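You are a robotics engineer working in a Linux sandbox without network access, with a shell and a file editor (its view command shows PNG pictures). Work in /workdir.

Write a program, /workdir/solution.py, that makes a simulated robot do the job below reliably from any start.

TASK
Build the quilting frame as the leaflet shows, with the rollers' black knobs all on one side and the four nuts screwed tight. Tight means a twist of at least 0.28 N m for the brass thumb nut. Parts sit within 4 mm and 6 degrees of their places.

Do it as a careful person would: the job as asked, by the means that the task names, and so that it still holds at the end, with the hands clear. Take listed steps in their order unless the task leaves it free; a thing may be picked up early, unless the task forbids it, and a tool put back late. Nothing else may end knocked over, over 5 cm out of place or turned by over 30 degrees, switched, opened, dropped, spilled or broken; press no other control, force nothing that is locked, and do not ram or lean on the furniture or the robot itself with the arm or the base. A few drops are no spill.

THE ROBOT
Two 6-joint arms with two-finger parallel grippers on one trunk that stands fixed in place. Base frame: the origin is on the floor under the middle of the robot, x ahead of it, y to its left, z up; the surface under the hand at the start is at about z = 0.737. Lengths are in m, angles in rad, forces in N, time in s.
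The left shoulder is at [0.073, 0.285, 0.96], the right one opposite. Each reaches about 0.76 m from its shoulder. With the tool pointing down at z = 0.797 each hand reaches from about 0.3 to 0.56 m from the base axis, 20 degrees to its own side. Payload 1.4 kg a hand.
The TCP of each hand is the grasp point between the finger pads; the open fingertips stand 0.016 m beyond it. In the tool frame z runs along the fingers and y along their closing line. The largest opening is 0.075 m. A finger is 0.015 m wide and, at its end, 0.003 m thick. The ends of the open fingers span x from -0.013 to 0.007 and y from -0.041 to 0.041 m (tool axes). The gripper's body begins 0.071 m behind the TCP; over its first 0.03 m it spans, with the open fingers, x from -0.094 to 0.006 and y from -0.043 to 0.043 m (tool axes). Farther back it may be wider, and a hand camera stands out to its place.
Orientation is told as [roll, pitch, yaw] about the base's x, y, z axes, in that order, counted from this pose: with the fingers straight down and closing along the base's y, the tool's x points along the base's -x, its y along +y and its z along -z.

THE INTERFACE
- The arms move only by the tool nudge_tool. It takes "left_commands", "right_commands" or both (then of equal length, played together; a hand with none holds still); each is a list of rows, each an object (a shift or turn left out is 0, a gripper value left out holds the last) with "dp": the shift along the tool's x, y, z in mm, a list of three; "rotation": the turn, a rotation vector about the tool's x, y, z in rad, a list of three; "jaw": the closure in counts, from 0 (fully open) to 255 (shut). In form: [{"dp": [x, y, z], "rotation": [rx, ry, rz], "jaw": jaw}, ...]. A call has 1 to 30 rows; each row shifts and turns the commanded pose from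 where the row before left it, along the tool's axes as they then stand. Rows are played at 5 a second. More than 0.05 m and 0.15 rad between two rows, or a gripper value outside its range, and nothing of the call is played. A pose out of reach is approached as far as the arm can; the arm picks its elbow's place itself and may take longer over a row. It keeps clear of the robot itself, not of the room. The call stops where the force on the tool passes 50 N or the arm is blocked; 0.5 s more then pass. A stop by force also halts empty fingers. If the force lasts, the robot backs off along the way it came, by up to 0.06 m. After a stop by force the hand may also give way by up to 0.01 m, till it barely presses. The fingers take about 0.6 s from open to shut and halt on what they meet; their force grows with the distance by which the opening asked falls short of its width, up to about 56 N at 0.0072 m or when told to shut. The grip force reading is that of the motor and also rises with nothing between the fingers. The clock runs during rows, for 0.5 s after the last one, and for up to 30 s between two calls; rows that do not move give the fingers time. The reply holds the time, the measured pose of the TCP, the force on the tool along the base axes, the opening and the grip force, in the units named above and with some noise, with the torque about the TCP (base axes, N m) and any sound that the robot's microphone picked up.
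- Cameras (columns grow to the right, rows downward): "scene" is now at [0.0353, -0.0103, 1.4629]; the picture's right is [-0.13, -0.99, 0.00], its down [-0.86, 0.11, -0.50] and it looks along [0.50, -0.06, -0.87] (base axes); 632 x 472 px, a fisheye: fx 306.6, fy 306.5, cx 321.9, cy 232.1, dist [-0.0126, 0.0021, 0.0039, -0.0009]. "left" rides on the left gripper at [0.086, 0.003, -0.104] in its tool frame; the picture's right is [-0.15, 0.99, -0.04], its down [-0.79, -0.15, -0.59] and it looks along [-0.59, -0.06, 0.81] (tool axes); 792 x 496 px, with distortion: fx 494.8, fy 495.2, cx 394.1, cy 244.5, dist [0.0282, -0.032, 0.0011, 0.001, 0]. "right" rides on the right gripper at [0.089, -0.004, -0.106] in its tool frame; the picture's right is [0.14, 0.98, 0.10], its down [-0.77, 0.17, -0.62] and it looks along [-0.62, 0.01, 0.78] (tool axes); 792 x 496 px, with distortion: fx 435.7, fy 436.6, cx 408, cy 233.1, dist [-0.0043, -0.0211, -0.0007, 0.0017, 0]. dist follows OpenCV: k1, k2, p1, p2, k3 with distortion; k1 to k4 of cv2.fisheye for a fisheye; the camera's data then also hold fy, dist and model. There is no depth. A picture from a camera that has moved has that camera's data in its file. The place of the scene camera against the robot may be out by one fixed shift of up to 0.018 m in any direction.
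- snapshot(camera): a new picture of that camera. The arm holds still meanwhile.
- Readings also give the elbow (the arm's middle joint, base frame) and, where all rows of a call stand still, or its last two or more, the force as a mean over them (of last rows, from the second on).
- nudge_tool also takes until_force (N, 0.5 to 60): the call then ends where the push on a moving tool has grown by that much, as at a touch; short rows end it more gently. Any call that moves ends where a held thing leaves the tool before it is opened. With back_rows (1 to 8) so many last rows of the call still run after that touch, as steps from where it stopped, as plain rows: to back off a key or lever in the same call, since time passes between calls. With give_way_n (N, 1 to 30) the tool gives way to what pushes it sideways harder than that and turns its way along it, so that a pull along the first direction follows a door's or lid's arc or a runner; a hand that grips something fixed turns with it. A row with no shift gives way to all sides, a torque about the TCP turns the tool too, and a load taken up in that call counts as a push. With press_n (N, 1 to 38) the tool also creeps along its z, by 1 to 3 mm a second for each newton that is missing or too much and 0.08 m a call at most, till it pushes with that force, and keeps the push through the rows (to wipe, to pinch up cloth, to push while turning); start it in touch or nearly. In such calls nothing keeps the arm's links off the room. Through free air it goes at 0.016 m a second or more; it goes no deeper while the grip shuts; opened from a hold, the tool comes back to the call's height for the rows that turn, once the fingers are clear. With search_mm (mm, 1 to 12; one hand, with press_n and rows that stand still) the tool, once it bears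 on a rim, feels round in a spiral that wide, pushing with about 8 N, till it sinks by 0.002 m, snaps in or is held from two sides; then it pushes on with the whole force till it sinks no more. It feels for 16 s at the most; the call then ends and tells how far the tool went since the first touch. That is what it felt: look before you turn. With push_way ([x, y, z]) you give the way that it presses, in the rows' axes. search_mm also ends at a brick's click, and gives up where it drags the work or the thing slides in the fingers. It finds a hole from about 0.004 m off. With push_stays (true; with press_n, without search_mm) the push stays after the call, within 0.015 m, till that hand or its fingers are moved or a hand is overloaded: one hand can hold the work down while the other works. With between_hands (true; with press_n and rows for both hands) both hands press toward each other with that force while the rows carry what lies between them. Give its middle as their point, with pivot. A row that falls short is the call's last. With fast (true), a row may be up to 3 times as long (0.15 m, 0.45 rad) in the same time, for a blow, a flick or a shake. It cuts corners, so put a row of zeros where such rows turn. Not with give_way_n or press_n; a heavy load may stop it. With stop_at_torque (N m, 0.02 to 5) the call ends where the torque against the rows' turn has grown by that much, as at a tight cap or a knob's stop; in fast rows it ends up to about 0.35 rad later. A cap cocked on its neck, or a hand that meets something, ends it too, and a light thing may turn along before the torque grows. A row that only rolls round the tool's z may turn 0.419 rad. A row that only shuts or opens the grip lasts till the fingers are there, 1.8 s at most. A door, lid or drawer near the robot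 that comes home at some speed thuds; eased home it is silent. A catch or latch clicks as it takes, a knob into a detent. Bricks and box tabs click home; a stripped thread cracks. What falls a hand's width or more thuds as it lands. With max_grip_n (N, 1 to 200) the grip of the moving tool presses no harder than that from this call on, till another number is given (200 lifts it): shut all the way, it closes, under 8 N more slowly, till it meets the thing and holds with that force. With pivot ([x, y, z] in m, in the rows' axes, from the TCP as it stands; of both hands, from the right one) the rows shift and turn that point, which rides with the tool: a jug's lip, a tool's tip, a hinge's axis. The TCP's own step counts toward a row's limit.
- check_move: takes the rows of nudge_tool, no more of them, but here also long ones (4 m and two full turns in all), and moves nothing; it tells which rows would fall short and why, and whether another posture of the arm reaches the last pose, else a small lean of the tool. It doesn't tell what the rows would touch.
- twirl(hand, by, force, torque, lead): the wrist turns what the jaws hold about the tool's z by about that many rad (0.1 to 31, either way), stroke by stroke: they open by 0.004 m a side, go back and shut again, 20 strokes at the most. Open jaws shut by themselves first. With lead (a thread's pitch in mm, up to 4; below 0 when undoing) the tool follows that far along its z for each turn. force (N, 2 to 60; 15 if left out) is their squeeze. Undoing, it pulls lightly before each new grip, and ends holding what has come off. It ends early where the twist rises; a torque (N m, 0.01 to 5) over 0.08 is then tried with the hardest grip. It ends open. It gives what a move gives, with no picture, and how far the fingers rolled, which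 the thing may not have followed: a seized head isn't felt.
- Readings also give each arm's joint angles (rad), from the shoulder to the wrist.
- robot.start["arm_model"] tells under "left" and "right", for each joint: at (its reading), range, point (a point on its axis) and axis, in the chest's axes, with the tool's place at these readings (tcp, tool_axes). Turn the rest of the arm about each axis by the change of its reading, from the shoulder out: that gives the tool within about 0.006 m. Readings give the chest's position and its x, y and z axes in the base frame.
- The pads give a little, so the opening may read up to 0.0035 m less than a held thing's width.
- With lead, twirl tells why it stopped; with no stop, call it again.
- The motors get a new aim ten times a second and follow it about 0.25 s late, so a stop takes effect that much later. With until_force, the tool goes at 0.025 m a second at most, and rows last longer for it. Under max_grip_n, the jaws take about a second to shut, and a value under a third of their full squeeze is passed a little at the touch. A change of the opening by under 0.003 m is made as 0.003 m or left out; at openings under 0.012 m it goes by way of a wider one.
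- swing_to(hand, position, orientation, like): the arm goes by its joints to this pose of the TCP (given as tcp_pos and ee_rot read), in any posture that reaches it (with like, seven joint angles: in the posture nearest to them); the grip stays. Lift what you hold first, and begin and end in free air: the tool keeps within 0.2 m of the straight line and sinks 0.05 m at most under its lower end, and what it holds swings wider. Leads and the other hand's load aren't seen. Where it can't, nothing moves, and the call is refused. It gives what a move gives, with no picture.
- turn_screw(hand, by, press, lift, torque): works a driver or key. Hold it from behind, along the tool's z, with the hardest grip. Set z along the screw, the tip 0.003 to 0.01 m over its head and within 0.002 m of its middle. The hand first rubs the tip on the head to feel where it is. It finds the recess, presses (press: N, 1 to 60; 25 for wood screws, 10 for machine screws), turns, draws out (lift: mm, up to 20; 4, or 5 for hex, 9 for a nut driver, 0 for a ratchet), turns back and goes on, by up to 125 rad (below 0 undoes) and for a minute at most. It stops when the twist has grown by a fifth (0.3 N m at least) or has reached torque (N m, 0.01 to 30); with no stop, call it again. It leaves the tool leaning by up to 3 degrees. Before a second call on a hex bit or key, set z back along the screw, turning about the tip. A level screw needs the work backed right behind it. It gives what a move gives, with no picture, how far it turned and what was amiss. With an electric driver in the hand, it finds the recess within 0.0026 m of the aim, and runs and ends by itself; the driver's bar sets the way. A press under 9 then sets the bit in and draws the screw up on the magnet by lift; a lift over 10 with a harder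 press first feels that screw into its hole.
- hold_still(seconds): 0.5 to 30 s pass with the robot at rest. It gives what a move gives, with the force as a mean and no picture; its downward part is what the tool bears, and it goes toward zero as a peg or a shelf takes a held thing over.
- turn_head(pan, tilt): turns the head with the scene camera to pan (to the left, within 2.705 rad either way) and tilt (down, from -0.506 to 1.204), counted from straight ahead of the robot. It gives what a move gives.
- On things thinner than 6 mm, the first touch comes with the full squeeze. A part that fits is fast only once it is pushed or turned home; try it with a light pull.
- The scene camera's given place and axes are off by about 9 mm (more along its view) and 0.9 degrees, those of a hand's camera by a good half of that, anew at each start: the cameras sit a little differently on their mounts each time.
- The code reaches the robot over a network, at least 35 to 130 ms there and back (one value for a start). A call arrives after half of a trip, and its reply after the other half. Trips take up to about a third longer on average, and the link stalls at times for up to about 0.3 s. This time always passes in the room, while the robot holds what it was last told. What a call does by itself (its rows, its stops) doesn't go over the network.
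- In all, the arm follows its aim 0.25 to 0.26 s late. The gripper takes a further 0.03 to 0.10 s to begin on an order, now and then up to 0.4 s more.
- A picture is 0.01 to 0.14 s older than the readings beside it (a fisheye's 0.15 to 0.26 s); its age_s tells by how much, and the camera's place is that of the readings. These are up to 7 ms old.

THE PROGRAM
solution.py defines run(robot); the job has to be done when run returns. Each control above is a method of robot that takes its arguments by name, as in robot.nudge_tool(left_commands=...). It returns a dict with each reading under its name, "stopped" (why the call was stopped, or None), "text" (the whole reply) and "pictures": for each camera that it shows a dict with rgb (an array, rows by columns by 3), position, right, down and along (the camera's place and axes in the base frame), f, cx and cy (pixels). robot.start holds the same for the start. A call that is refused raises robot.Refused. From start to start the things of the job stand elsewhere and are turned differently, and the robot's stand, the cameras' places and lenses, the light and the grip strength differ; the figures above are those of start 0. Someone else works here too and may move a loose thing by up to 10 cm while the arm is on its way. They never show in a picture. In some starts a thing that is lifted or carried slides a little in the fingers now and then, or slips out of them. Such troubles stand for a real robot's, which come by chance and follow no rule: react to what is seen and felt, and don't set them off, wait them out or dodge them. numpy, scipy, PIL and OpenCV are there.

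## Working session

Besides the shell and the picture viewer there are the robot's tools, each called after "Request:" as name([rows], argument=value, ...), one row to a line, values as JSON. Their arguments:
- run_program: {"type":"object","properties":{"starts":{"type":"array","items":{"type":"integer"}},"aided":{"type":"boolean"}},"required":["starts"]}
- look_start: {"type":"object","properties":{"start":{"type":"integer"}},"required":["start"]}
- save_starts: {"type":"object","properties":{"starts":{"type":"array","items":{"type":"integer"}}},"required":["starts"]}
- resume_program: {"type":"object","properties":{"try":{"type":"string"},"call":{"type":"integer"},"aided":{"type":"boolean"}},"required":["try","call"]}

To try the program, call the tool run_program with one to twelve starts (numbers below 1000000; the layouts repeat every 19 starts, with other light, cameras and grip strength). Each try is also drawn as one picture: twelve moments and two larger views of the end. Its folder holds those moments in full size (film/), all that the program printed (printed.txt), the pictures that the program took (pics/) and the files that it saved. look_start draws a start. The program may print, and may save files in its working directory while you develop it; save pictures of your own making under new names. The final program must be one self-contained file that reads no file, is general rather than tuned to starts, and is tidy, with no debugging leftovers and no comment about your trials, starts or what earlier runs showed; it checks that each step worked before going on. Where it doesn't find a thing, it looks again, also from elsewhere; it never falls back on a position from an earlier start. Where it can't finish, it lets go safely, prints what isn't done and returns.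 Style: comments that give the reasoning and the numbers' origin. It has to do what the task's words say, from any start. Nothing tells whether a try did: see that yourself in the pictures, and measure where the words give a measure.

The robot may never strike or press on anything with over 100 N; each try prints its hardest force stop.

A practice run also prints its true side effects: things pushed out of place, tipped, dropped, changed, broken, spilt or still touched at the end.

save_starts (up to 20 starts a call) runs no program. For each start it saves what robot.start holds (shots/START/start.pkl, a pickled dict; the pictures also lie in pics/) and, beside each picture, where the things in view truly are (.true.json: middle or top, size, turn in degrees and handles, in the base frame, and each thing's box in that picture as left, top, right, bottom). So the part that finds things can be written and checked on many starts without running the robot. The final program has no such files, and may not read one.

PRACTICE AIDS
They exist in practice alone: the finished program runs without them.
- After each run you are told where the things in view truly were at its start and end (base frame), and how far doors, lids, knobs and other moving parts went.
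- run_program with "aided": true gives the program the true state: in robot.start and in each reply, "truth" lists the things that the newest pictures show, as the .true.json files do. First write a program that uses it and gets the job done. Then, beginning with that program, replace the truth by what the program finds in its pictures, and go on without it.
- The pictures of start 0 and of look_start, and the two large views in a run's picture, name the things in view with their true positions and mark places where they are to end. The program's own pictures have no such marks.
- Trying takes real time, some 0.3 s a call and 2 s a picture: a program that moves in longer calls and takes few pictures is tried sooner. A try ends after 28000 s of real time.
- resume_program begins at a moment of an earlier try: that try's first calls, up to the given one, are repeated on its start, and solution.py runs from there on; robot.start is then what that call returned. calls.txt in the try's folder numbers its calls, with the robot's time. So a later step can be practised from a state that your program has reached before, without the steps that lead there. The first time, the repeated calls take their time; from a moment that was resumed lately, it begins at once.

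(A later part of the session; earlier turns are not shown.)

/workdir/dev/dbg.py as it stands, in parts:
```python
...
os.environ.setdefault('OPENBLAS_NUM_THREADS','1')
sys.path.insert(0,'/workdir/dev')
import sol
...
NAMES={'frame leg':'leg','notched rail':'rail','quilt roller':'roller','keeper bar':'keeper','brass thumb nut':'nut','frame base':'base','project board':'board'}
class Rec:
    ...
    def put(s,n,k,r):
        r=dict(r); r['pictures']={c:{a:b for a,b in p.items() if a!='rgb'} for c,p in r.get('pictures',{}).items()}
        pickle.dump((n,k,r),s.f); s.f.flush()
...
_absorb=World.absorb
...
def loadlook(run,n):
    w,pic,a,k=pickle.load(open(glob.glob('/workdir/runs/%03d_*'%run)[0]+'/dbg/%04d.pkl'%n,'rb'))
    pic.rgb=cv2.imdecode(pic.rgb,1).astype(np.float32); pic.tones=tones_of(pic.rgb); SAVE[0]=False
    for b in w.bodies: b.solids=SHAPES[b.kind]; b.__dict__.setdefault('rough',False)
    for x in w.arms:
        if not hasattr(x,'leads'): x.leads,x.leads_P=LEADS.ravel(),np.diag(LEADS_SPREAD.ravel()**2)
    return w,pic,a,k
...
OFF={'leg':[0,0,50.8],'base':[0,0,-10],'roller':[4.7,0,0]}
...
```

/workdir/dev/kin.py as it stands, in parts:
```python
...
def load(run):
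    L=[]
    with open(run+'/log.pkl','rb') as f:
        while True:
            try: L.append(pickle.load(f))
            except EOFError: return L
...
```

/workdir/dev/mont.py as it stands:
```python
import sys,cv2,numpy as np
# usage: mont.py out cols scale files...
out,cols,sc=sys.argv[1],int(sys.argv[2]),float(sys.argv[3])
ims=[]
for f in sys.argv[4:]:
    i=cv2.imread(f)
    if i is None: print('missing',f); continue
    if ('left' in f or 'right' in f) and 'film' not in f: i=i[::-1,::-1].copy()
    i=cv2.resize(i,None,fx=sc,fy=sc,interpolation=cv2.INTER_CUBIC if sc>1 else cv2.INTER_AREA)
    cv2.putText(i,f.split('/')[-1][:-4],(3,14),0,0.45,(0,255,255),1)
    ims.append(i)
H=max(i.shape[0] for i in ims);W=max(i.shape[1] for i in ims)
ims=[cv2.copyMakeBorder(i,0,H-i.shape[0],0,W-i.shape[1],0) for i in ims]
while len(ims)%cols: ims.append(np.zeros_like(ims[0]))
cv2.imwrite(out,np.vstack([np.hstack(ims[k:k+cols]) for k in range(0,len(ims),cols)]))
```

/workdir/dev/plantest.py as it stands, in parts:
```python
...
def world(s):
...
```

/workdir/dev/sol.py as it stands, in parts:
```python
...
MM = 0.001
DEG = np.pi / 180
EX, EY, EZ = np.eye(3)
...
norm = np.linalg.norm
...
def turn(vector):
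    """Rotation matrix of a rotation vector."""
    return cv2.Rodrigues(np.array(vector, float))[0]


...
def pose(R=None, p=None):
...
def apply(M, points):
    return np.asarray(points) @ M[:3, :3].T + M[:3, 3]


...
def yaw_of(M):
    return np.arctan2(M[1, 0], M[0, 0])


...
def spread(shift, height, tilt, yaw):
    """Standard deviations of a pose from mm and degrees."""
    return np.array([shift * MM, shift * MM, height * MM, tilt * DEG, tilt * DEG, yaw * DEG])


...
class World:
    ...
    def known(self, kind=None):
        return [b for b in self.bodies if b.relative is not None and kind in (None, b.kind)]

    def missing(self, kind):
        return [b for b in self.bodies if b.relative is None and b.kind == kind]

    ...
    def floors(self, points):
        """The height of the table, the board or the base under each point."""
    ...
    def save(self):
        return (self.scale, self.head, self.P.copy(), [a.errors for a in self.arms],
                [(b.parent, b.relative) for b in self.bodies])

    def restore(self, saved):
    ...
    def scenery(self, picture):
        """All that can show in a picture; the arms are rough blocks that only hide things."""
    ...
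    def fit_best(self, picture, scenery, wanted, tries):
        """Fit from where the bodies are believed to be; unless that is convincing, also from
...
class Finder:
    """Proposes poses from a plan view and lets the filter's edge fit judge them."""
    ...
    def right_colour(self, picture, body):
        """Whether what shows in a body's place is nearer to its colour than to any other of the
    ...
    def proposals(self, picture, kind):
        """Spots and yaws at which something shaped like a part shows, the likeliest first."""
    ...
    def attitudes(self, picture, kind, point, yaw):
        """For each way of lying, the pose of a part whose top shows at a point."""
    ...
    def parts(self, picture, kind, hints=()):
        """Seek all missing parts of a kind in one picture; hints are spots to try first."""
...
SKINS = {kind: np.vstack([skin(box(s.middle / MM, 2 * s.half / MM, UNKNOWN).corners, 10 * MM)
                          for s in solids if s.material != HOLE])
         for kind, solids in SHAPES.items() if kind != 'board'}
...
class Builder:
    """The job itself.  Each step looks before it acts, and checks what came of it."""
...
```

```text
  look #25 scene cam 1.7mm 0.13deg s=0.9456 f=0.00 (1.4s)  boa0:0.62/189 leg2:0.58/45 leg3:0.45/42 leg4:0.60/37 leg5:0.63/38 kee12:0.63/44
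found {'rail': [np.float64(1.0), np.float64(1.0)], 'keeper': [np.float64(1.0), np.float64(1.0)], 'nut': [np.float64(1.0), np.float64(1.0), np.float64(1.0), np.float64(1.0)]}
  vs truth leg[14.   5.1  4. ] leg[13.3  5.1  4. ] leg[13.5  5.9  4. ] leg[12.3  7.1  4.1] rai[7.5 2.5 4.4] rai[10.7  5.9  3.9] rol[0.8 1.2 4. ] rol[1.3 1.6 4. ] rol[2.2 1.9 3.9] kee[11.8  5.8  3.5] kee[12.1  5.6  3.6] nut[9.7 2.9 4.5] nut[10.4  3.4  4.5] nut[10.3  3.5  4.5] nut[11.6  4.6  4.4]
ended 03:53:58 14.143688333

start 89: the program ran to its end; ended at 82 s after 27 calls; force stops 0; side effects: none; picture: runs/021_start89/film.png
truly, at the start (base frame, m): frame leg middle [0.388, -0.258, 0.824], turned 91.0 degrees; frame leg middle [0.458, -0.257, 0.824], turned 91.0 degrees; frame leg middle [0.527, -0.255, 0.824], turned 91.0 degrees; frame leg middle [0.596, -0.253, 0.824], turned 91.0 degrees; notched rail middle [0.498, 0.354, 0.766], turned -170.0 degrees; notched rail middle [0.334, -0.094, 0.766], turned 100.0 degrees; quilt roller middle [0.475, 0.528, 0.771], turned 1.0 degrees; quilt roller middle [0.476, 0.469, 0.771], turned 1.0 degrees; quilt roller middle [0.478, 0.409, 0.771], turned 1.0 degrees; keeper bar middle [0.492, -0.12, 0.76], turned -178.0 degrees; keeper bar middle [0.483, -0.176, 0.76], turned 169.0 degrees; brass thumb nut middle [0.351, 0.222, 0.761], turned -112.0 degrees; brass thumb nut middle [0.37, 0.182, 0.761], turned 72.0 degrees; brass thumb nut middle [0.383, 0.094, 0.761], turned -150.0 degrees; brass thumb nut middle [0.372, 0.052, 0.761], turned -160.0 degrees; project board middle [0.484, 0.136, 0.761], turned -89.0 degrees
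truly, at the end (base frame, m): frame leg middle [0.388, -0.258, 0.824], turned 91.0 degrees; frame leg middle [0.458, -0.257, 0.824], turned 91.0 degrees; frame leg middle [0.527, -0.255, 0.824], turned 91.0 degrees; frame leg middle [0.596, -0.253, 0.824], turned 91.0 degrees; notched rail middle [0.498, 0.354, 0.766], turned -170.0 degrees; notched rail middle [0.334, -0.094, 0.766], turned 100.0 degrees; quilt roller middle [0.475, 0.528, 0.771], turned 1.0 degrees; quilt roller middle [0.476, 0.469, 0.771], turned 1.0 degrees; quilt roller middle [0.478, 0.409, 0.771], turned 1.0 degrees; keeper bar middle [0.492, -0.12, 0.76], turned -178.0 degrees; keeper bar middle [0.483, -0.176, 0.76], turned 169.0 degrees; brass thumb nut middle [0.351, 0.222, 0.761], turned -112.0 degrees; brass thumb nut middle [0.37, 0.182, 0.761], turned 72.0 degrees; brass thumb nut middle [0.383, 0.094, 0.761], turned -150.0 degrees; brass thumb nut middle [0.372, 0.052, 0.761], turned -160.0 degrees
began 03:52:10
  look #6 right cam 15.8mm 2.48deg s=0.9838 f=0.84 (0.3s)  boa0:0.67/180[ 4.7 -7.3  1.7][-0.  -0.   0.8]
  look #8 right cam 7.1mm 0.92deg s=0.9839 f=0.84 (0.2s)  boa0:0.88/39[-5.2 -1.5  1.9][-0.  -0.  -0.4]
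  look #11 left cam 6.8mm 4.80deg s=0.9858 f=0.80 (0.4s)  boa0:0.34/70[-0.4  0.6 -4.3][-0.   0.  -0.2]
  look #13 left cam 4.9mm 1.18deg s=0.9865 f=0.86 (0.3s)  boa0:0.56/150[-4.7  1.1  1.4][ 0.  -0.   0.4]
  look #15 scene cam 2.6mm 0.17deg s=0.9872 f=0.00 (0.2s)  leg2:0.62/50
found {'board': 1, 'base': 1, 'leg': 4, 'rail': 2, 'roller': 3, 'keeper': 2, 'nut': 4}
  look #17 right cam 1.0mm 0.29deg s=0.9864 f=0.83 (0.3s)  rai6:0.81/152[-0.2 -0.6  0.2][1.3 1.9 0.6] nut15:0.89/50[1.  0.3 0. ][0. 0. 0.]
  look #20 left cam 0.6mm 0.18deg s=0.9858 f=0.85 (0.1s)  rai7:0.88/149[ 0.4  0.9 -0. ][-0.   0.   0.2]
  look #23 right cam 0.8mm 0.12deg s=0.9861 f=0.86 (0.2s)  rol9:0.37/23
  look #25 right cam 0.8mm 0.10deg s=0.9853 f=0.83 (0.2s) 
  look #27 scene cam 0.8mm 0.06deg s=0.9854 f=0.00 (0.3s)  leg2:0.62/50
found {'rail': [np.float64(1.0), np.float64(1.0)], 'keeper': [np.float64(1.0), np.float64(1.0)], 'nut': [np.float64(1.0), np.float64(1.0), np.float64(1.0), np.float64(1.0)]}
  vs truth leg[-3.8  9.2 -3.3] leg[-4.7 11.2 -3.3] leg[-4.6 12.1 -3.3] leg[-4.6 12.9 -3.3] rai[-16.4   8.   -3.3] rai[-7.7  8.1 -3.2] rol[-24.4   6.9  -2.4] rol[-23.2   6.8  -2.4] rol[-22.5   7.7  -2.4] kee[-7.4 11.1 -3.4] kee[-6.6 10.9 -3.4] nut[-13.6   6.3  -3.3] nut[-11.5   6.6  -3.3] nut[-10.3   8.5  -3.3] nut[-9.5  8.1 -3.2]
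ended 03:53:15 14.192888255

start 91: the program ran to its end; ended at 77 s after 26 calls; force stops 0; side effects: none; picture: runs/021_start91/film.png
truly, at the start (base frame, m): frame leg middle [0.398, -0.257, 0.814], turned 89.0 degrees; frame leg middle [0.465, -0.258, 0.814], turned 180.0 degrees; frame leg middle [0.532, -0.26, 0.814], turned 92.0 degrees; frame leg middle [0.599, -0.261, 0.814], turned 89.0 degrees; notched rail middle [0.469, 0.352, 0.757], turned -2.0 degrees; notched rail middle [0.433, -0.079, 0.757], turned 8.0 degrees; quilt roller middle [0.514, 0.498, 0.763], turned -1.0 degrees; quilt roller middle [0.513, 0.441, 0.763], turned -1.0 degrees; quilt roller middle [0.511, 0.383, 0.763], turned -1.0 degrees; keeper bar middle [0.552, -0.128, 0.752], turned 178.0 degrees; keeper bar middle [0.528, -0.2, 0.752], turned -174.0 degrees; brass thumb nut middle [0.369, 0.214, 0.753], turned 158.0 degrees; brass thumb nut middle [0.407, 0.147, 0.753], turned 132.0 degrees; brass thumb nut middle [0.398, 0.106, 0.753], turned -30.0 degrees; brass thumb nut middle [0.4, 0.009, 0.753], turned -21.0 degrees
truly, at the end (base frame, m): frame leg middle [0.398, -0.257, 0.814], turned 89.0 degrees; frame leg middle [0.465, -0.258, 0.814], turned 180.0 degrees; frame leg middle [0.532, -0.26, 0.814], turned 92.0 degrees; frame leg middle [0.599, -0.261, 0.814], turned 89.0 degrees; notched rail middle [0.469, 0.352, 0.757], turned -2.0 degrees; notched rail middle [0.433, -0.079, 0.757], turned 8.0 degrees; quilt roller middle [0.514, 0.498, 0.763], turned -1.0 degrees; quilt roller middle [0.513, 0.441, 0.763], turned -1.0 degrees; quilt roller middle [0.511, 0.383, 0.763], turned -1.0 degrees; keeper bar middle [0.552, -0.128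, 0.752], turned 178.0 degrees; keeper bar middle [0.528, -0.2, 0.752], turned -174.0 degrees; brass thumb nut middle [0.369, 0.214, 0.753], turned 158.0 degrees; brass thumb nut middle [0.407, 0.147, 0.753], turned 132.0 degrees; brass thumb nut middle [0.398, 0.106, 0.753], turned -30.0 degrees; brass thumb nut middle [0.4, 0.009, 0.753], turned -21.0 degrees
began 03:51:37
  look #5 right cam 7.6mm 3.07deg s=0.9368 f=0.87 (0.6s)  boa0:0.63/174[ 9.1 -1.3  4. ][-0.   0.  -0.2] bas1:0.87/213[ 0.2 -1.1  0. ][ 0.   0.  -0.1]
  look #7 right cam 4.3mm 0.80deg s=0.9418 f=0.79 (0.1s)  boa0:0.80/116[ 2.1  0.3 -0.7][-0.  -0.   0.3]
  look #10 left cam 14.7mm 3.81deg s=0.9498 f=0.87 (0.3s)  boa0:0.61/118[6.9 3.5 1.4][ 0.   0.  -0.2]
  look #12 left cam 6.1mm 0.50deg s=0.9532 f=0.85 (0.3s)  boa0:0.55/130[ 3.1  0.9 -2. ][ 0.   0.  -0.2]
  look #14 scene cam 3.6mm 0.22deg s=0.9536 f=0.00 (0.9s)  leg2:0.57/47 leg3:0.53/43 leg4:0.56/40
found {'board': 1, 'base': 1, 'leg': 4, 'rail': 2, 'roller': 3, 'keeper': 2, 'nut': 4}
  look #16 right cam 1.2mm 0.23deg s=0.9546 f=0.84 (0.5s)  rai6:0.76/168[ 0.5  1.  -0.5][-0.8 -0.9  0. ] kee12:0.81/115[ 0.4 -0.3 -0. ][ 0.  -0.   1.6] nut14:0.83/52[ 0.8  0.7 -0. ][0. 0. 0.] nut16:0.70/37[-0.7  4.1  0.4][0. 0. 0.]
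  look #19 left cam 0.5mm 0.26deg s=0.9552 f=0.86 (0.2s) 
  look #22 right cam 0.6mm 0.01deg s=0.9544 f=0.88 (0.2s)  leg3:0.63/52
  look #24 right cam 0.9mm 0.11deg s=0.9541 f=0.83 (0.2s)  leg3:0.65/62
  look #26 scene cam 1.4mm 0.09deg s=0.9541 f=0.00 (1.4s)  leg2:0.59/46 leg3:0.53/43 leg4:0.54/42
found {'rail': [np.float64(1.0), np.float64(1.0)], 'keeper': [np.float64(1.0), np.float64(1.0)], 'nut': [np.float64(1.0), np.float64(1.0), np.float64(1.0), np.float64(-1.0)]}
  vs truth leg[ 1.1 -2.4  1.1] leg[ 1.  -3.4  1.1] leg[ 0.8 -3.4  1.2] leg[ 0.6 -4.4  1.1] rai[ 5.8 -4.9  1.9] rai[ 2.7 -2.9  1.3] rol[ 2.1 -5.1  1.6] rol[ 1.4 -5.3  1.6] rol[ 1.7 -4.6  1.8] kee[ 2.5 -3.9  1.1] kee[ 1.6 -4.   1.1] nut[5.5 0.5 1.6] nut[ 4.6 -4.   1. ] nut[ 4.4 -3.1  1.1] nut[ 3.9 -2.9  1.1]
ended 03:52:36 14.9437778

start 92: the program ran to its end; ended at 73 s after 25 calls; force stops 0; side effects: none; picture: runs/021_start92/film.png
truly, at the start (base frame, m): frame leg middle [0.305, -0.287, 0.824], turned 92.0 degrees; frame leg middle [0.374, -0.285, 0.824], turned 177.0 degrees; frame leg middle [0.443, -0.283, 0.824], turned 92.0 degrees; frame leg middle [0.512, -0.281, 0.824], turned -86.0 degrees; notched rail middle [0.406, 0.311, 0.766], turned -7.0 degrees; notched rail middle [0.224, 0.063, 0.762], turned 104.0 degrees; quilt roller middle [0.387, 0.494, 0.772], turned 2.0 degrees; quilt roller middle [0.389, 0.435, 0.772], turned 2.0 degrees; quilt roller middle [0.391, 0.376, 0.772], turned 2.0 degrees; keeper bar middle [0.288, -0.138, 0.76], turned 87.0 degrees; keeper bar middle [0.466, -0.191, 0.76], turned 31.0 degrees; brass thumb nut middle [0.28, 0.215, 0.761], turned 86.0 degrees; brass thumb nut middle [0.296, 0.133, 0.761], turned -63.0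 degrees; brass thumb nut middle [0.294, 0.079, 0.761], turned 80.0 degrees; brass thumb nut middle [0.288, -0.021, 0.761], turned -90.0 degrees; project board middle [0.398, 0.104, 0.761], turned -88.0 degrees
truly, at the end (base frame, m): frame leg middle [0.305, -0.287, 0.824], turned 92.0 degrees; frame leg middle [0.374, -0.285, 0.824], turned 177.0 degrees; frame leg middle [0.443, -0.283, 0.824], turned 92.0 degrees; frame leg middle [0.512, -0.281, 0.824], turned -86.0 degrees; notched rail middle [0.406, 0.311, 0.766], turned -7.0 degrees; notched rail middle [0.224, 0.063, 0.762], turned 104.0 degrees; quilt roller middle [0.387, 0.494, 0.772], turned 2.0 degrees; quilt roller middle [0.389, 0.435, 0.772], turned 2.0 degrees; quilt roller middle [0.391, 0.376, 0.772], turned 2.0 degrees; keeper bar middle [0.288, -0.138, 0.76], turned 87.0 degrees; keeper bar middle [0.466, -0.191, 0.76], turned 31.0 degrees; brass thumb nut middle [0.28, 0.215, 0.761], turned 86.0 degrees; brass thumb nut middle [0.296, 0.133, 0.761], turned -63.0 degrees; brass thumb nut middle [0.294, 0.079, 0.761], turned 80.0 degrees; brass thumb nut middle [0.288, -0.021, 0.761], turned -90.0 degrees
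began 03:52:19
  look #6 right cam 11.6mm 3.33deg s=0.9837 f=0.80 (0.2s)  boa0:0.80/35[13.1 -4.8  6.4][0.  0.  0.2]
  look #8 right cam 2.7mm 0.15deg s=0.9727 f=0.85 (0.1s)  leg3:0.83/49[ 0.2  0.3 -0. ][ 0.1 -0.1 -3.9]
  look #11 left cam 10.1mm 3.08deg s=0.9757 f=0.83 (0.1s)  boa0:0.56/70[ 2.3  0.7 -1.5][ 0.   0.  -0.4]
  look #13 left cam 3.7mm 0.99deg s=0.9726 f=0.83 (0.3s)  boa0:0.54/127[-4.  -0.6  2.3][-0.   0.   0.3]
  look #15 scene cam 2.9mm 0.27deg s=0.9735 f=0.00 (1.0s)  leg2:0.51/56 leg3:0.61/56 leg4:0.64/58 leg5:0.62/55
found {'board': 1, 'base': 1, 'leg': 4, 'rail': 1, 'roller': 3, 'keeper': 2, 'nut': 4}
  look #16 scene cam 1.0mm 0.07deg s=0.9736 f=0.00 (1.3s)  leg2:0.52/56 leg3:0.59/56 leg4:0.62/57 leg5:0.61/55
  look #18 left cam 0.6mm 0.10deg s=0.9731 f=0.85 (0.1s)  rai6:0.50/90[-1.  -2.   0.8][-0.   0.  -0.4]
  look #21 right cam 1.7mm 0.14deg s=0.9758 f=0.84 (0.1s)  boa0:0.86/65[ 1.2  0.2 -0.7][-0.  -0.   0.1] kee11:0.89/54[-1.2 -0.7 -0.1][0.  0.  0.3]
  look #23 right cam 1.8mm 0.48deg s=0.9760 f=0.83 (0.1s)  boa0:0.79/66[ 0.2 -0.1  1. ][-0. -0.  0.]
  look #25 scene cam 0.5mm 0.03deg s=0.9762 f=0.00 (1.4s)  leg2:0.49/56 leg3:0.63/55 leg4:0.62/56 leg5:0.62/57 kee11:0.63/59
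found {'rail': [np.float64(1.0)], 'keeper': [np.float64(1.0), np.float64(1.0)], 'nut': [np.float64(1.0), np.float64(1.0), np.float64(1.0), np.float64(1.0)]}
  vs truth leg[5.1 2.  2.6] leg[4.6 2.4 2.7] leg[3.9 2.6 2.6] leg[3.2 3.1 2.6] rai[-0.6 -0.8  3. ] rai[181.4 247.2   7. ] rol[-6.8 -3.4  3. ] rol[-6.9 -3.   3. ] rol[-6.7 -2.6  2.9] kee[3.8 0.9 3.2] kee[2.7 1.8 3.1] nut[ 1.  -2.1  3.3] nut[ 1.9 -1.8  3.3] nut[ 2.4 -0.8  3.3] nut[ 2.8 -0.3  3.2]
ended 03:53:32 18.631217068
```

```bash
cd /workdir; python3 - <<'E'
import cv2,glob,numpy as np
ims=[]
for s in (77,80,81,84,85,86,87,92):
    f=sorted(glob.glob('runs/021_start%d/pics/*scene.png'%s))[-1]
    i=cv2.imread(f)[120:370,80:540]; i=cv2.resize(i,None,fx=1.7,fy=1.7,interpolation=cv2.INTER_CUBIC); cv2.putText(i,str(s),(5,20),0,.7,(0,255,255),2); ims.append(i)
cv2.imwrite('pics/a.png',np.vstack([np.hstack(ims[k:k+2]) for k in range(0,8,2)]))
E
```

```text
(no output)
```

View /workdir/pics/a.png

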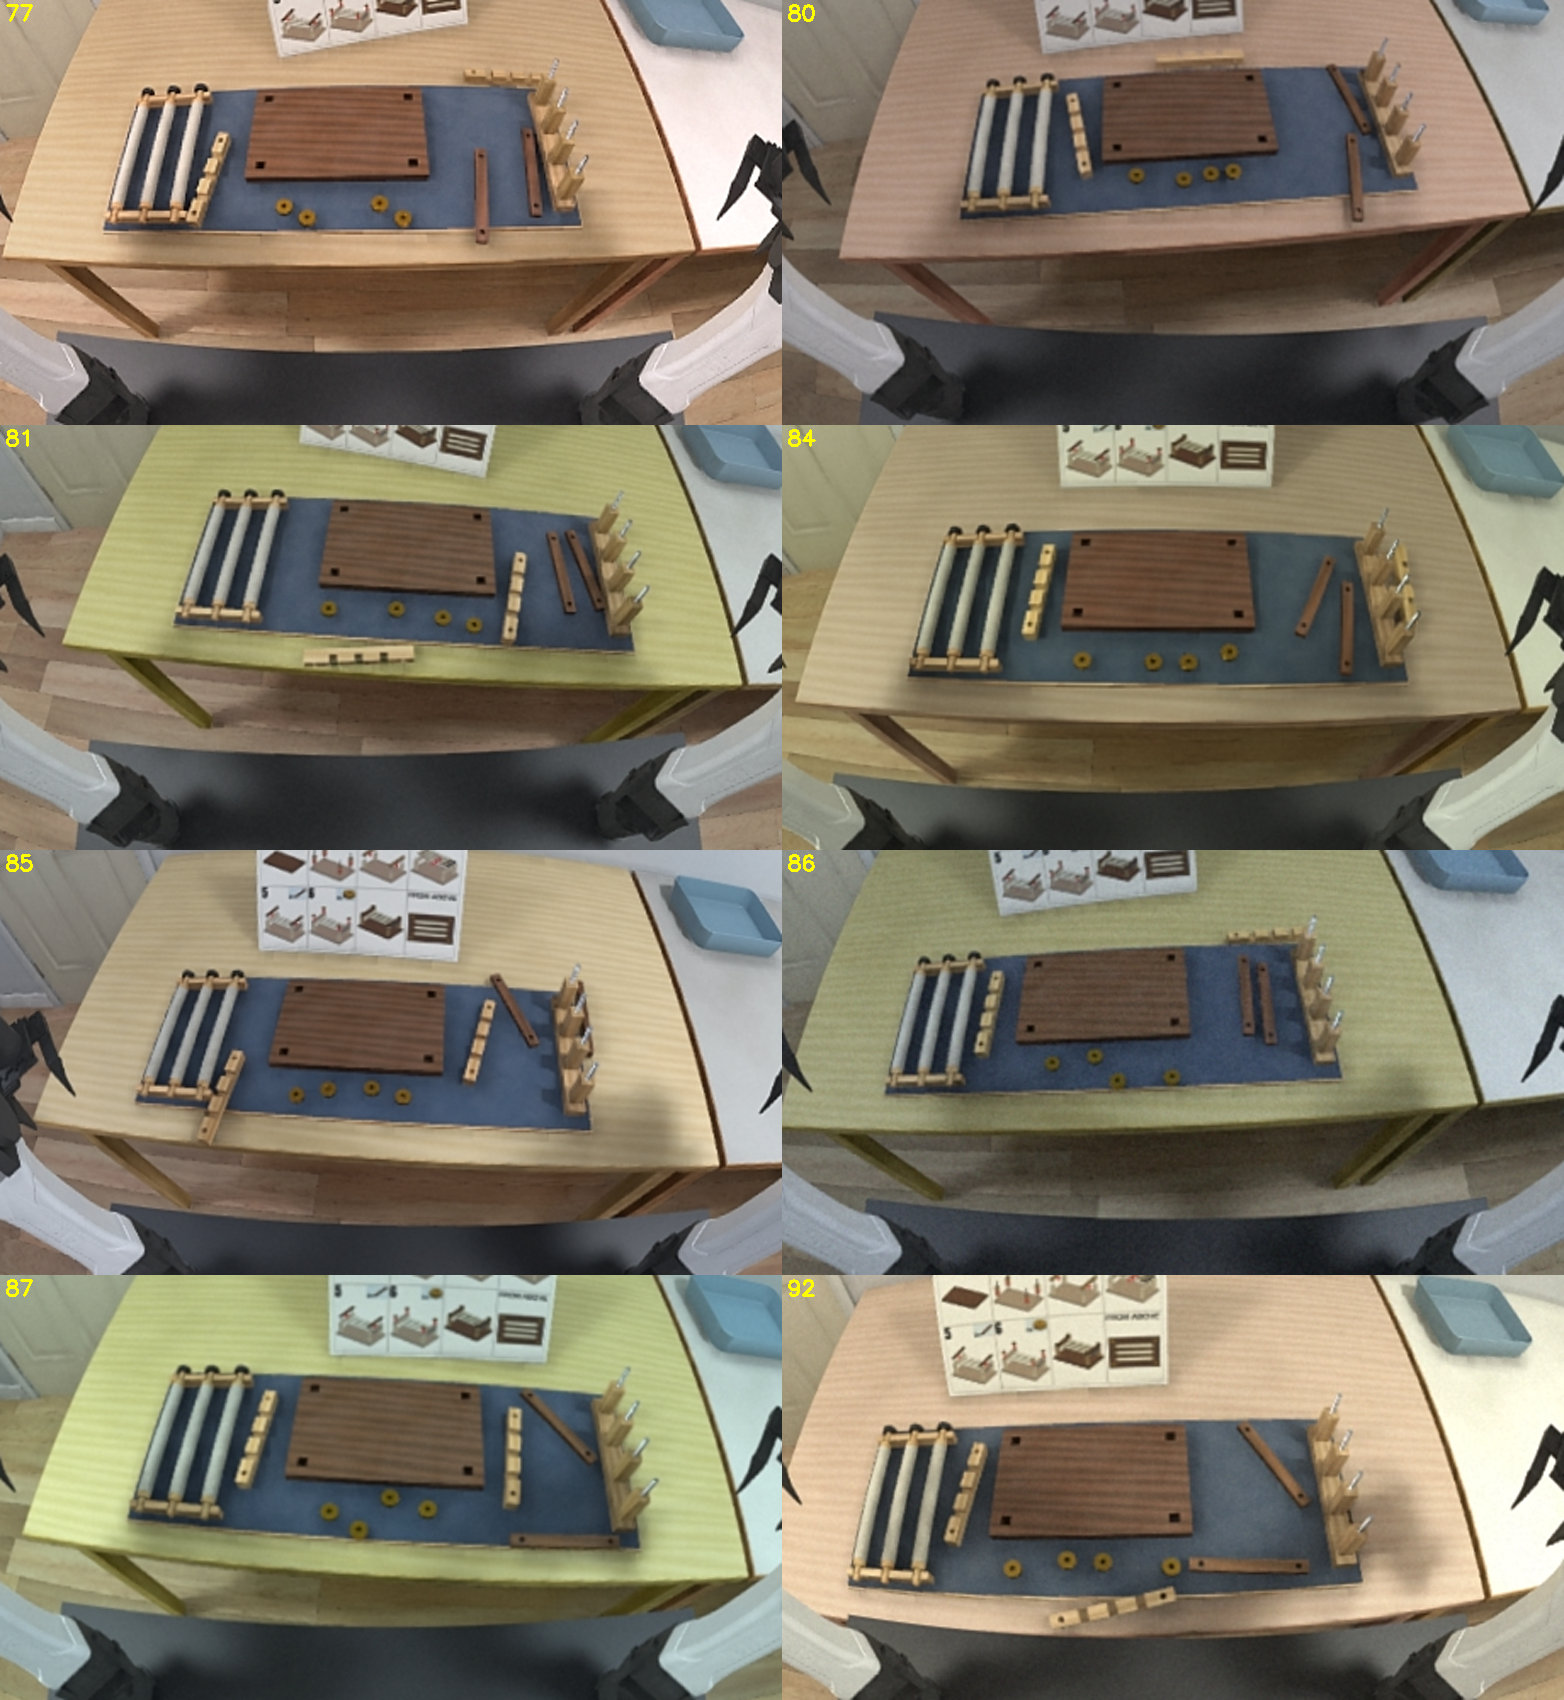

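```bash
cd /workdir; cat >> dev/dbg.py <<'E'
def rundir(run):
    return glob.glob('/workdir/runs/'+(run if isinstance(run,str) else '%03d_*'%run))[0]
def readlog(run):
    f=open(rundir(run)+'/log.pkl','rb'); L=[]
    while True:
        try: L.append(pickle.load(f))
        except EOFError: return L
def truth_at(run,n=None):
    """latest known truth of each thing (by clustering over the replies up to n)"""
    T=[]
    for _,_,r in readlog(run)[:n]:
        for t in r.get('truth') or []:
            if t['name'] in NAMES: T=[u for u in T if u['name']!=t['name'] or norm(np.subtract(u['centre'],t['centre']))>.015]+[t]
    return T
def to_world(w,T):
    """rigid map from true coordinates to the filter's, by legs and rollers"""
    A,B=[],[]
    for t in T:
        k=NAMES[t['name']]
        if k in ('leg','roller','nut'):
            c=min([apply(b.pose,np.array(OFF.get(k,[0,0,0]))*w.mm) for b in w.known(k)]+[np.zeros(3)],key=lambda c:norm(c-t['centre']))
            if norm(c-t['centre'])<.028: A.append(t['centre']); B.append(c)
    A,B=np.array(A),np.array(B); a,b=A-A.mean(0),B-B.mean(0)
    R=turn(EZ*np.arctan2((a[:,0]*b[:,1]-a[:,1]*b[:,0]).sum(),(a[:,:2]*b[:,:2]).sum()))
    return pose(R,B.mean(0)-R@A.mean(0))
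def logged(run):
    """send prints to a file, so that the tool's reply stays short"""
    def f(robot):
        out=sys.stdout; sys.stdout=open('log.txt','w',buffering=1); t=time.time()
        try: run(robot)
        finally:
            sys.stdout=out
            print(*[l.strip()[:110] for l in open('log.txt') if l.startswith(('Trying','Giving','Not done','The ','!'))][-12:],'real %.0f s, cpu %.0f s'%(time.time()-t,time.process_time()),sep='\n')
    return f
_init=Builder.__init__
def _binit(s,robot):
    _init(s,robot if isinstance(robot,Rec) else Rec(robot)); s.world.builder=s
Builder.__init__=_binit
E
sed -i "s#glob.glob('/workdir/runs/%03d_\*'%run)\[0\]+'/dbg#rundir(run)+'/dbg#" dev/dbg.py
cat > dev/find2.py <<'E'
import sys; sys.path.insert(0,'/workdir/dev')
from dbg import *
for s in sys.argv[1:]:
    run='021_start'+s; T=truth_at(run)
    n=[i for i,(n,k,r) in enumerate(readlog(run)) if k.get('camera')=='scene'][1]
    w,pic,a,k=loadlook(run,n); _absorb=sys.modules['dbg']._absorb; _absorb(w,pic,*a,**k); F=Finder(w); F.parts(pic,'nut'); G=to_world(w,T)
    for kind in ('rail','keeper'):
        props=list(itertools.islice(F.proposals(pic,kind),30))
        for t in [t for t in T if NAMES[t['name']]==kind]:
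            c=apply(G,t['centre']); d=[norm((p-c)[:2]) for p,y in props]; i=int(np.argmin(np.array(d)+.001*np.arange(len(d))))
            o='%s %s t%d (%.2f %.2f) rank %d d=%.0f dyaw=%.0f:'%(s,kind,t['tilt'],*c[:2],i,d[i]*1000,((props[i][1]-yaw_of(G))/DEG-t['yaw']+90)%180-90)
            b=w.missing(kind)[0]; before=w.save()
            for M in F.attitudes(pic,kind,*props[i]):
                leans = np.ptp(w.floors(apply(M, SKINS[kind] * w.scale))) > MM
                w.put(b,w.board,M,spread(4,.5+3*leans,6*leans,2)); m=w.fit_best(pic,w.scenery(pic),[b],2+3*leans)
                o+=' %.2f/%d%s%s(%.0f)'%(m,b.seen,'L'*int(leans),'' if F.right_colour(pic,b) else 'X',norm(b.pose[:3,3]-c)*1000); w.restore(before)
            print(o)
E
python3 dev/find2.py 76 77 80 81 84 85 86 87 88 89 91 92
```

```text
76 rail t0 (0.41 0.18) rank 1 d=5 dyaw=-2: 0.63/116(3) 0.72/120(4) 0.60/106(4) 0.54/95(2)
76 rail t0 (0.45 -0.46) rank 21 d=18 dyaw=-6: 0.53/36(13) 0.53/28(13) 0.44/43(11) 0.50/42(11)
76 keeper t0 (0.39 -0.31) rank 0 d=6 dyaw=2: 0.83/30(4) 0.76/65(8)
76 keeper t0 (0.21 -0.28) rank 12 d=5 dyaw=-2: 0.84/29L(3) 0.76/46L(8)
77 rail t0 (0.47 0.27) rank 1 d=1 dyaw=-0: 0.71/107(2) 0.71/114(4) 0.60/116(4) 0.57/91(2)
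77 rail t0 (0.72 -0.29) rank 27 d=38 dyaw=-10: 0.50/64L(39) 0.34/45LX(41) 0.27/87LX(41) 0.18/81LX(45)
77 keeper t0 (0.44 -0.19) rank 0 d=4 dyaw=1: 0.81/49L(2) 0.78/42L(7)
77 keeper t0 (0.49 -0.29) rank 3 d=5 dyaw=4: 0.78/39(3) 0.73/66(8)
80 rail t0 (0.53 0.18) rank 0 d=5 dyaw=-2: 0.86/180(1) 0.85/138(4) 0.86/138(4) 0.87/84(2)
80 rail t90 (0.72 -0.04) rank 19 d=118 dyaw=-1: 0.46/86X(135) 0.51/59X(140) 0.25/123X(128) 0.21/120X(123)
80 keeper t0 (0.46 -0.30) rank 5 d=6 dyaw=3: 0.80/39L(3) 0.66/65L(9)
80 keeper t0 (0.63 -0.32) rank 1 d=5 dyaw=-1: 0.82/47(2) 0.72/63(8)
81 rail t90 (0.35 0.04) rank 25 d=39 dyaw=-36: 0.23/69LX(38) 0.17/95LX(39) 0.30/81LX(39) 0.30/72LX(38)
81 rail t0 (0.46 -0.22) rank 0 d=3 dyaw=-1: 0.85/105(1) 0.78/94(4) 0.79/115(4) 0.86/49(1)
81 keeper t0 (0.51 -0.32) rank 0 d=3 dyaw=1: 0.80/37(1) 0.71/63(7)
81 keeper t0 (0.52 -0.37) rank 4 d=5 dyaw=2: 0.82/51(3) 0.65/61(8)
84 rail t0 (0.52 0.18) rank 2 d=3 dyaw=-0: 0.73/124(1) 0.70/125(3) 0.58/112(4) 0.65/97(1)
84 rail t90 (0.54 -0.48) rank 23 d=138 dyaw=19: 0.22/85X(143) 0.19/75X(140) 0.17/107X(140) 0.18/94X(143)
84 keeper t0 (0.51 -0.29) rank 0 d=5 dyaw=-2: 0.85/72(1) 0.57/71(7)
84 keeper t0 (0.45 -0.33) rank 1 d=4 dyaw=-1: 0.61/42(1) 0.57/68(7)
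85 rail t0 (0.39 0.33) rank 3 d=5 dyaw=-1: 0.68/80L(4) 0.75/93L(4) 0.63/98L(5) 0.64/85L(4)
85 rail t0 (0.51 -0.11) rank 1 d=2 dyaw=-1: 0.86/180(2) 0.85/140(3) 0.84/139(3) 0.87/84(1)
85 keeper t0 (0.59 -0.18) rank 0 d=8 dyaw=-1: 0.85/36L(5) 0.78/62L(12)
85 keeper t90 (0.58 -0.32) rank 20 d=10 dyaw=-0: 0.82/25(5) 0.82/32(5)
86 rail t0 (0.53 0.32) rank 2 d=3 dyaw=-2: 0.75/117(1) 0.73/119(4) 0.62/110(4) 0.60/97(1)
86 rail t0 (0.71 -0.20) rank 6 d=147 dyaw=84: 0.48/115X(151) 0.50/116X(158) 0.47/97X(158) 0.54/58X(152)
86 keeper t0 (0.57 -0.14) rank 5 d=1 dyaw=2: 0.71/68(1) 0.57/45(5)
86 keeper t0 (0.55 -0.17) rank 0 d=2 dyaw=1: 0.75/48(1) 0.74/44(5)
87 rail t0 (0.49 0.20) rank 1 d=3 dyaw=-2: 0.70/120(2) 0.67/121(3) 0.46/111(3) 0.54/100(0)
87 rail t0 (0.45 -0.23) rank 0 d=1 dyaw=2: 0.80/111(2) 0.77/89(3) 0.80/111(3) 0.83/54(1)
87 keeper t0 (0.30 -0.30) rank 15 d=2 dyaw=-4: 0.83/39L(1) 0.69/37L(5)
87 keeper t0 (0.52 -0.32) rank 9 d=3 dyaw=-3: 0.74/62(2) 0.73/64(8)
88 rail t0 (0.52 0.27) rank 0 d=2 dyaw=-1: 0.71/124(2) 0.59/110(4) 0.66/124(4) 0.62/96(0)
88 rail t0 (0.60 -0.13) rank 2 d=6 dyaw=-1: 0.78/165(2) 0.82/123(2) 0.82/123(2) 0.52/72(5)
88 keeper t0 (0.56 -0.21) rank 1 d=5 dyaw=-2: 0.83/48(1) 0.75/43(6)
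88 keeper t0 (0.53 -0.26) rank 3 d=10 dyaw=0: 0.72/46(6) 0.51/41(9)
89 rail t0 (0.48 0.36) rank 4 d=2 dyaw=-4: 0.76/122(2) 0.65/107(3) 0.72/119(4) 0.69/94(1)
89 rail t0 (0.33 -0.09) rank 1 d=3 dyaw=-2: 0.78/118L(2) 0.78/126L(3) 0.56/123L(3) 0.52/102L(2)
89 keeper t0 (0.49 -0.11) rank 0 d=2 dyaw=-1: 0.79/60(2) 0.64/45(6)
89 keeper t0 (0.48 -0.17) rank 1 d=2 dyaw=-1: 0.84/74(1) 0.69/50(6)
91 rail t0 (0.47 0.35) rank 3 d=3 dyaw=-1: 0.69/103(2) 0.67/72(3) 0.60/89(4) 0.62/89(1)
91 rail t0 (0.43 -0.08) rank 0 d=3 dyaw=0: 0.80/98L(1) 0.82/96L(3) 0.81/82L(3) 0.84/44L(1)
91 keeper t0 (0.55 -0.13) rank 1 d=2 dyaw=-1: 0.82/68(1) 0.70/48(6)
91 keeper t0 (0.53 -0.20) rank 2 d=2 dyaw=-0: 0.75/32(1) 0.76/66(6)
92 rail t0 (0.40 0.31) rank 2 d=3 dyaw=3: 0.70/107(2) 0.77/120(3) 0.64/120(4) 0.63/95(2)
92 rail t13 (0.22 0.06) rank 18 d=48 dyaw=48: 0.23/63LX(47) 0.17/51LX(48) 0.30/41LX(48) 0.24/38LX(47)
92 keeper t0 (0.29 -0.14) rank 1 d=1 dyaw=-3: 0.82/46(2) 0.78/73(5)
92 keeper t0 (0.47 -0.19) rank 0 d=5 dyaw=-2: 0.69/56(3) 0.69/55(9)
```

```bash
cd /workdir; python3 dev/mont.py pics/a.png 3 0.66 runs/021_start76/dbg/00{08,18,23}.jpg runs/021_start85/dbg/00{17,20,24}.jpg runs/021_start80/dbg/00{06,08,11}.jpg
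```

```text
(no output)
```

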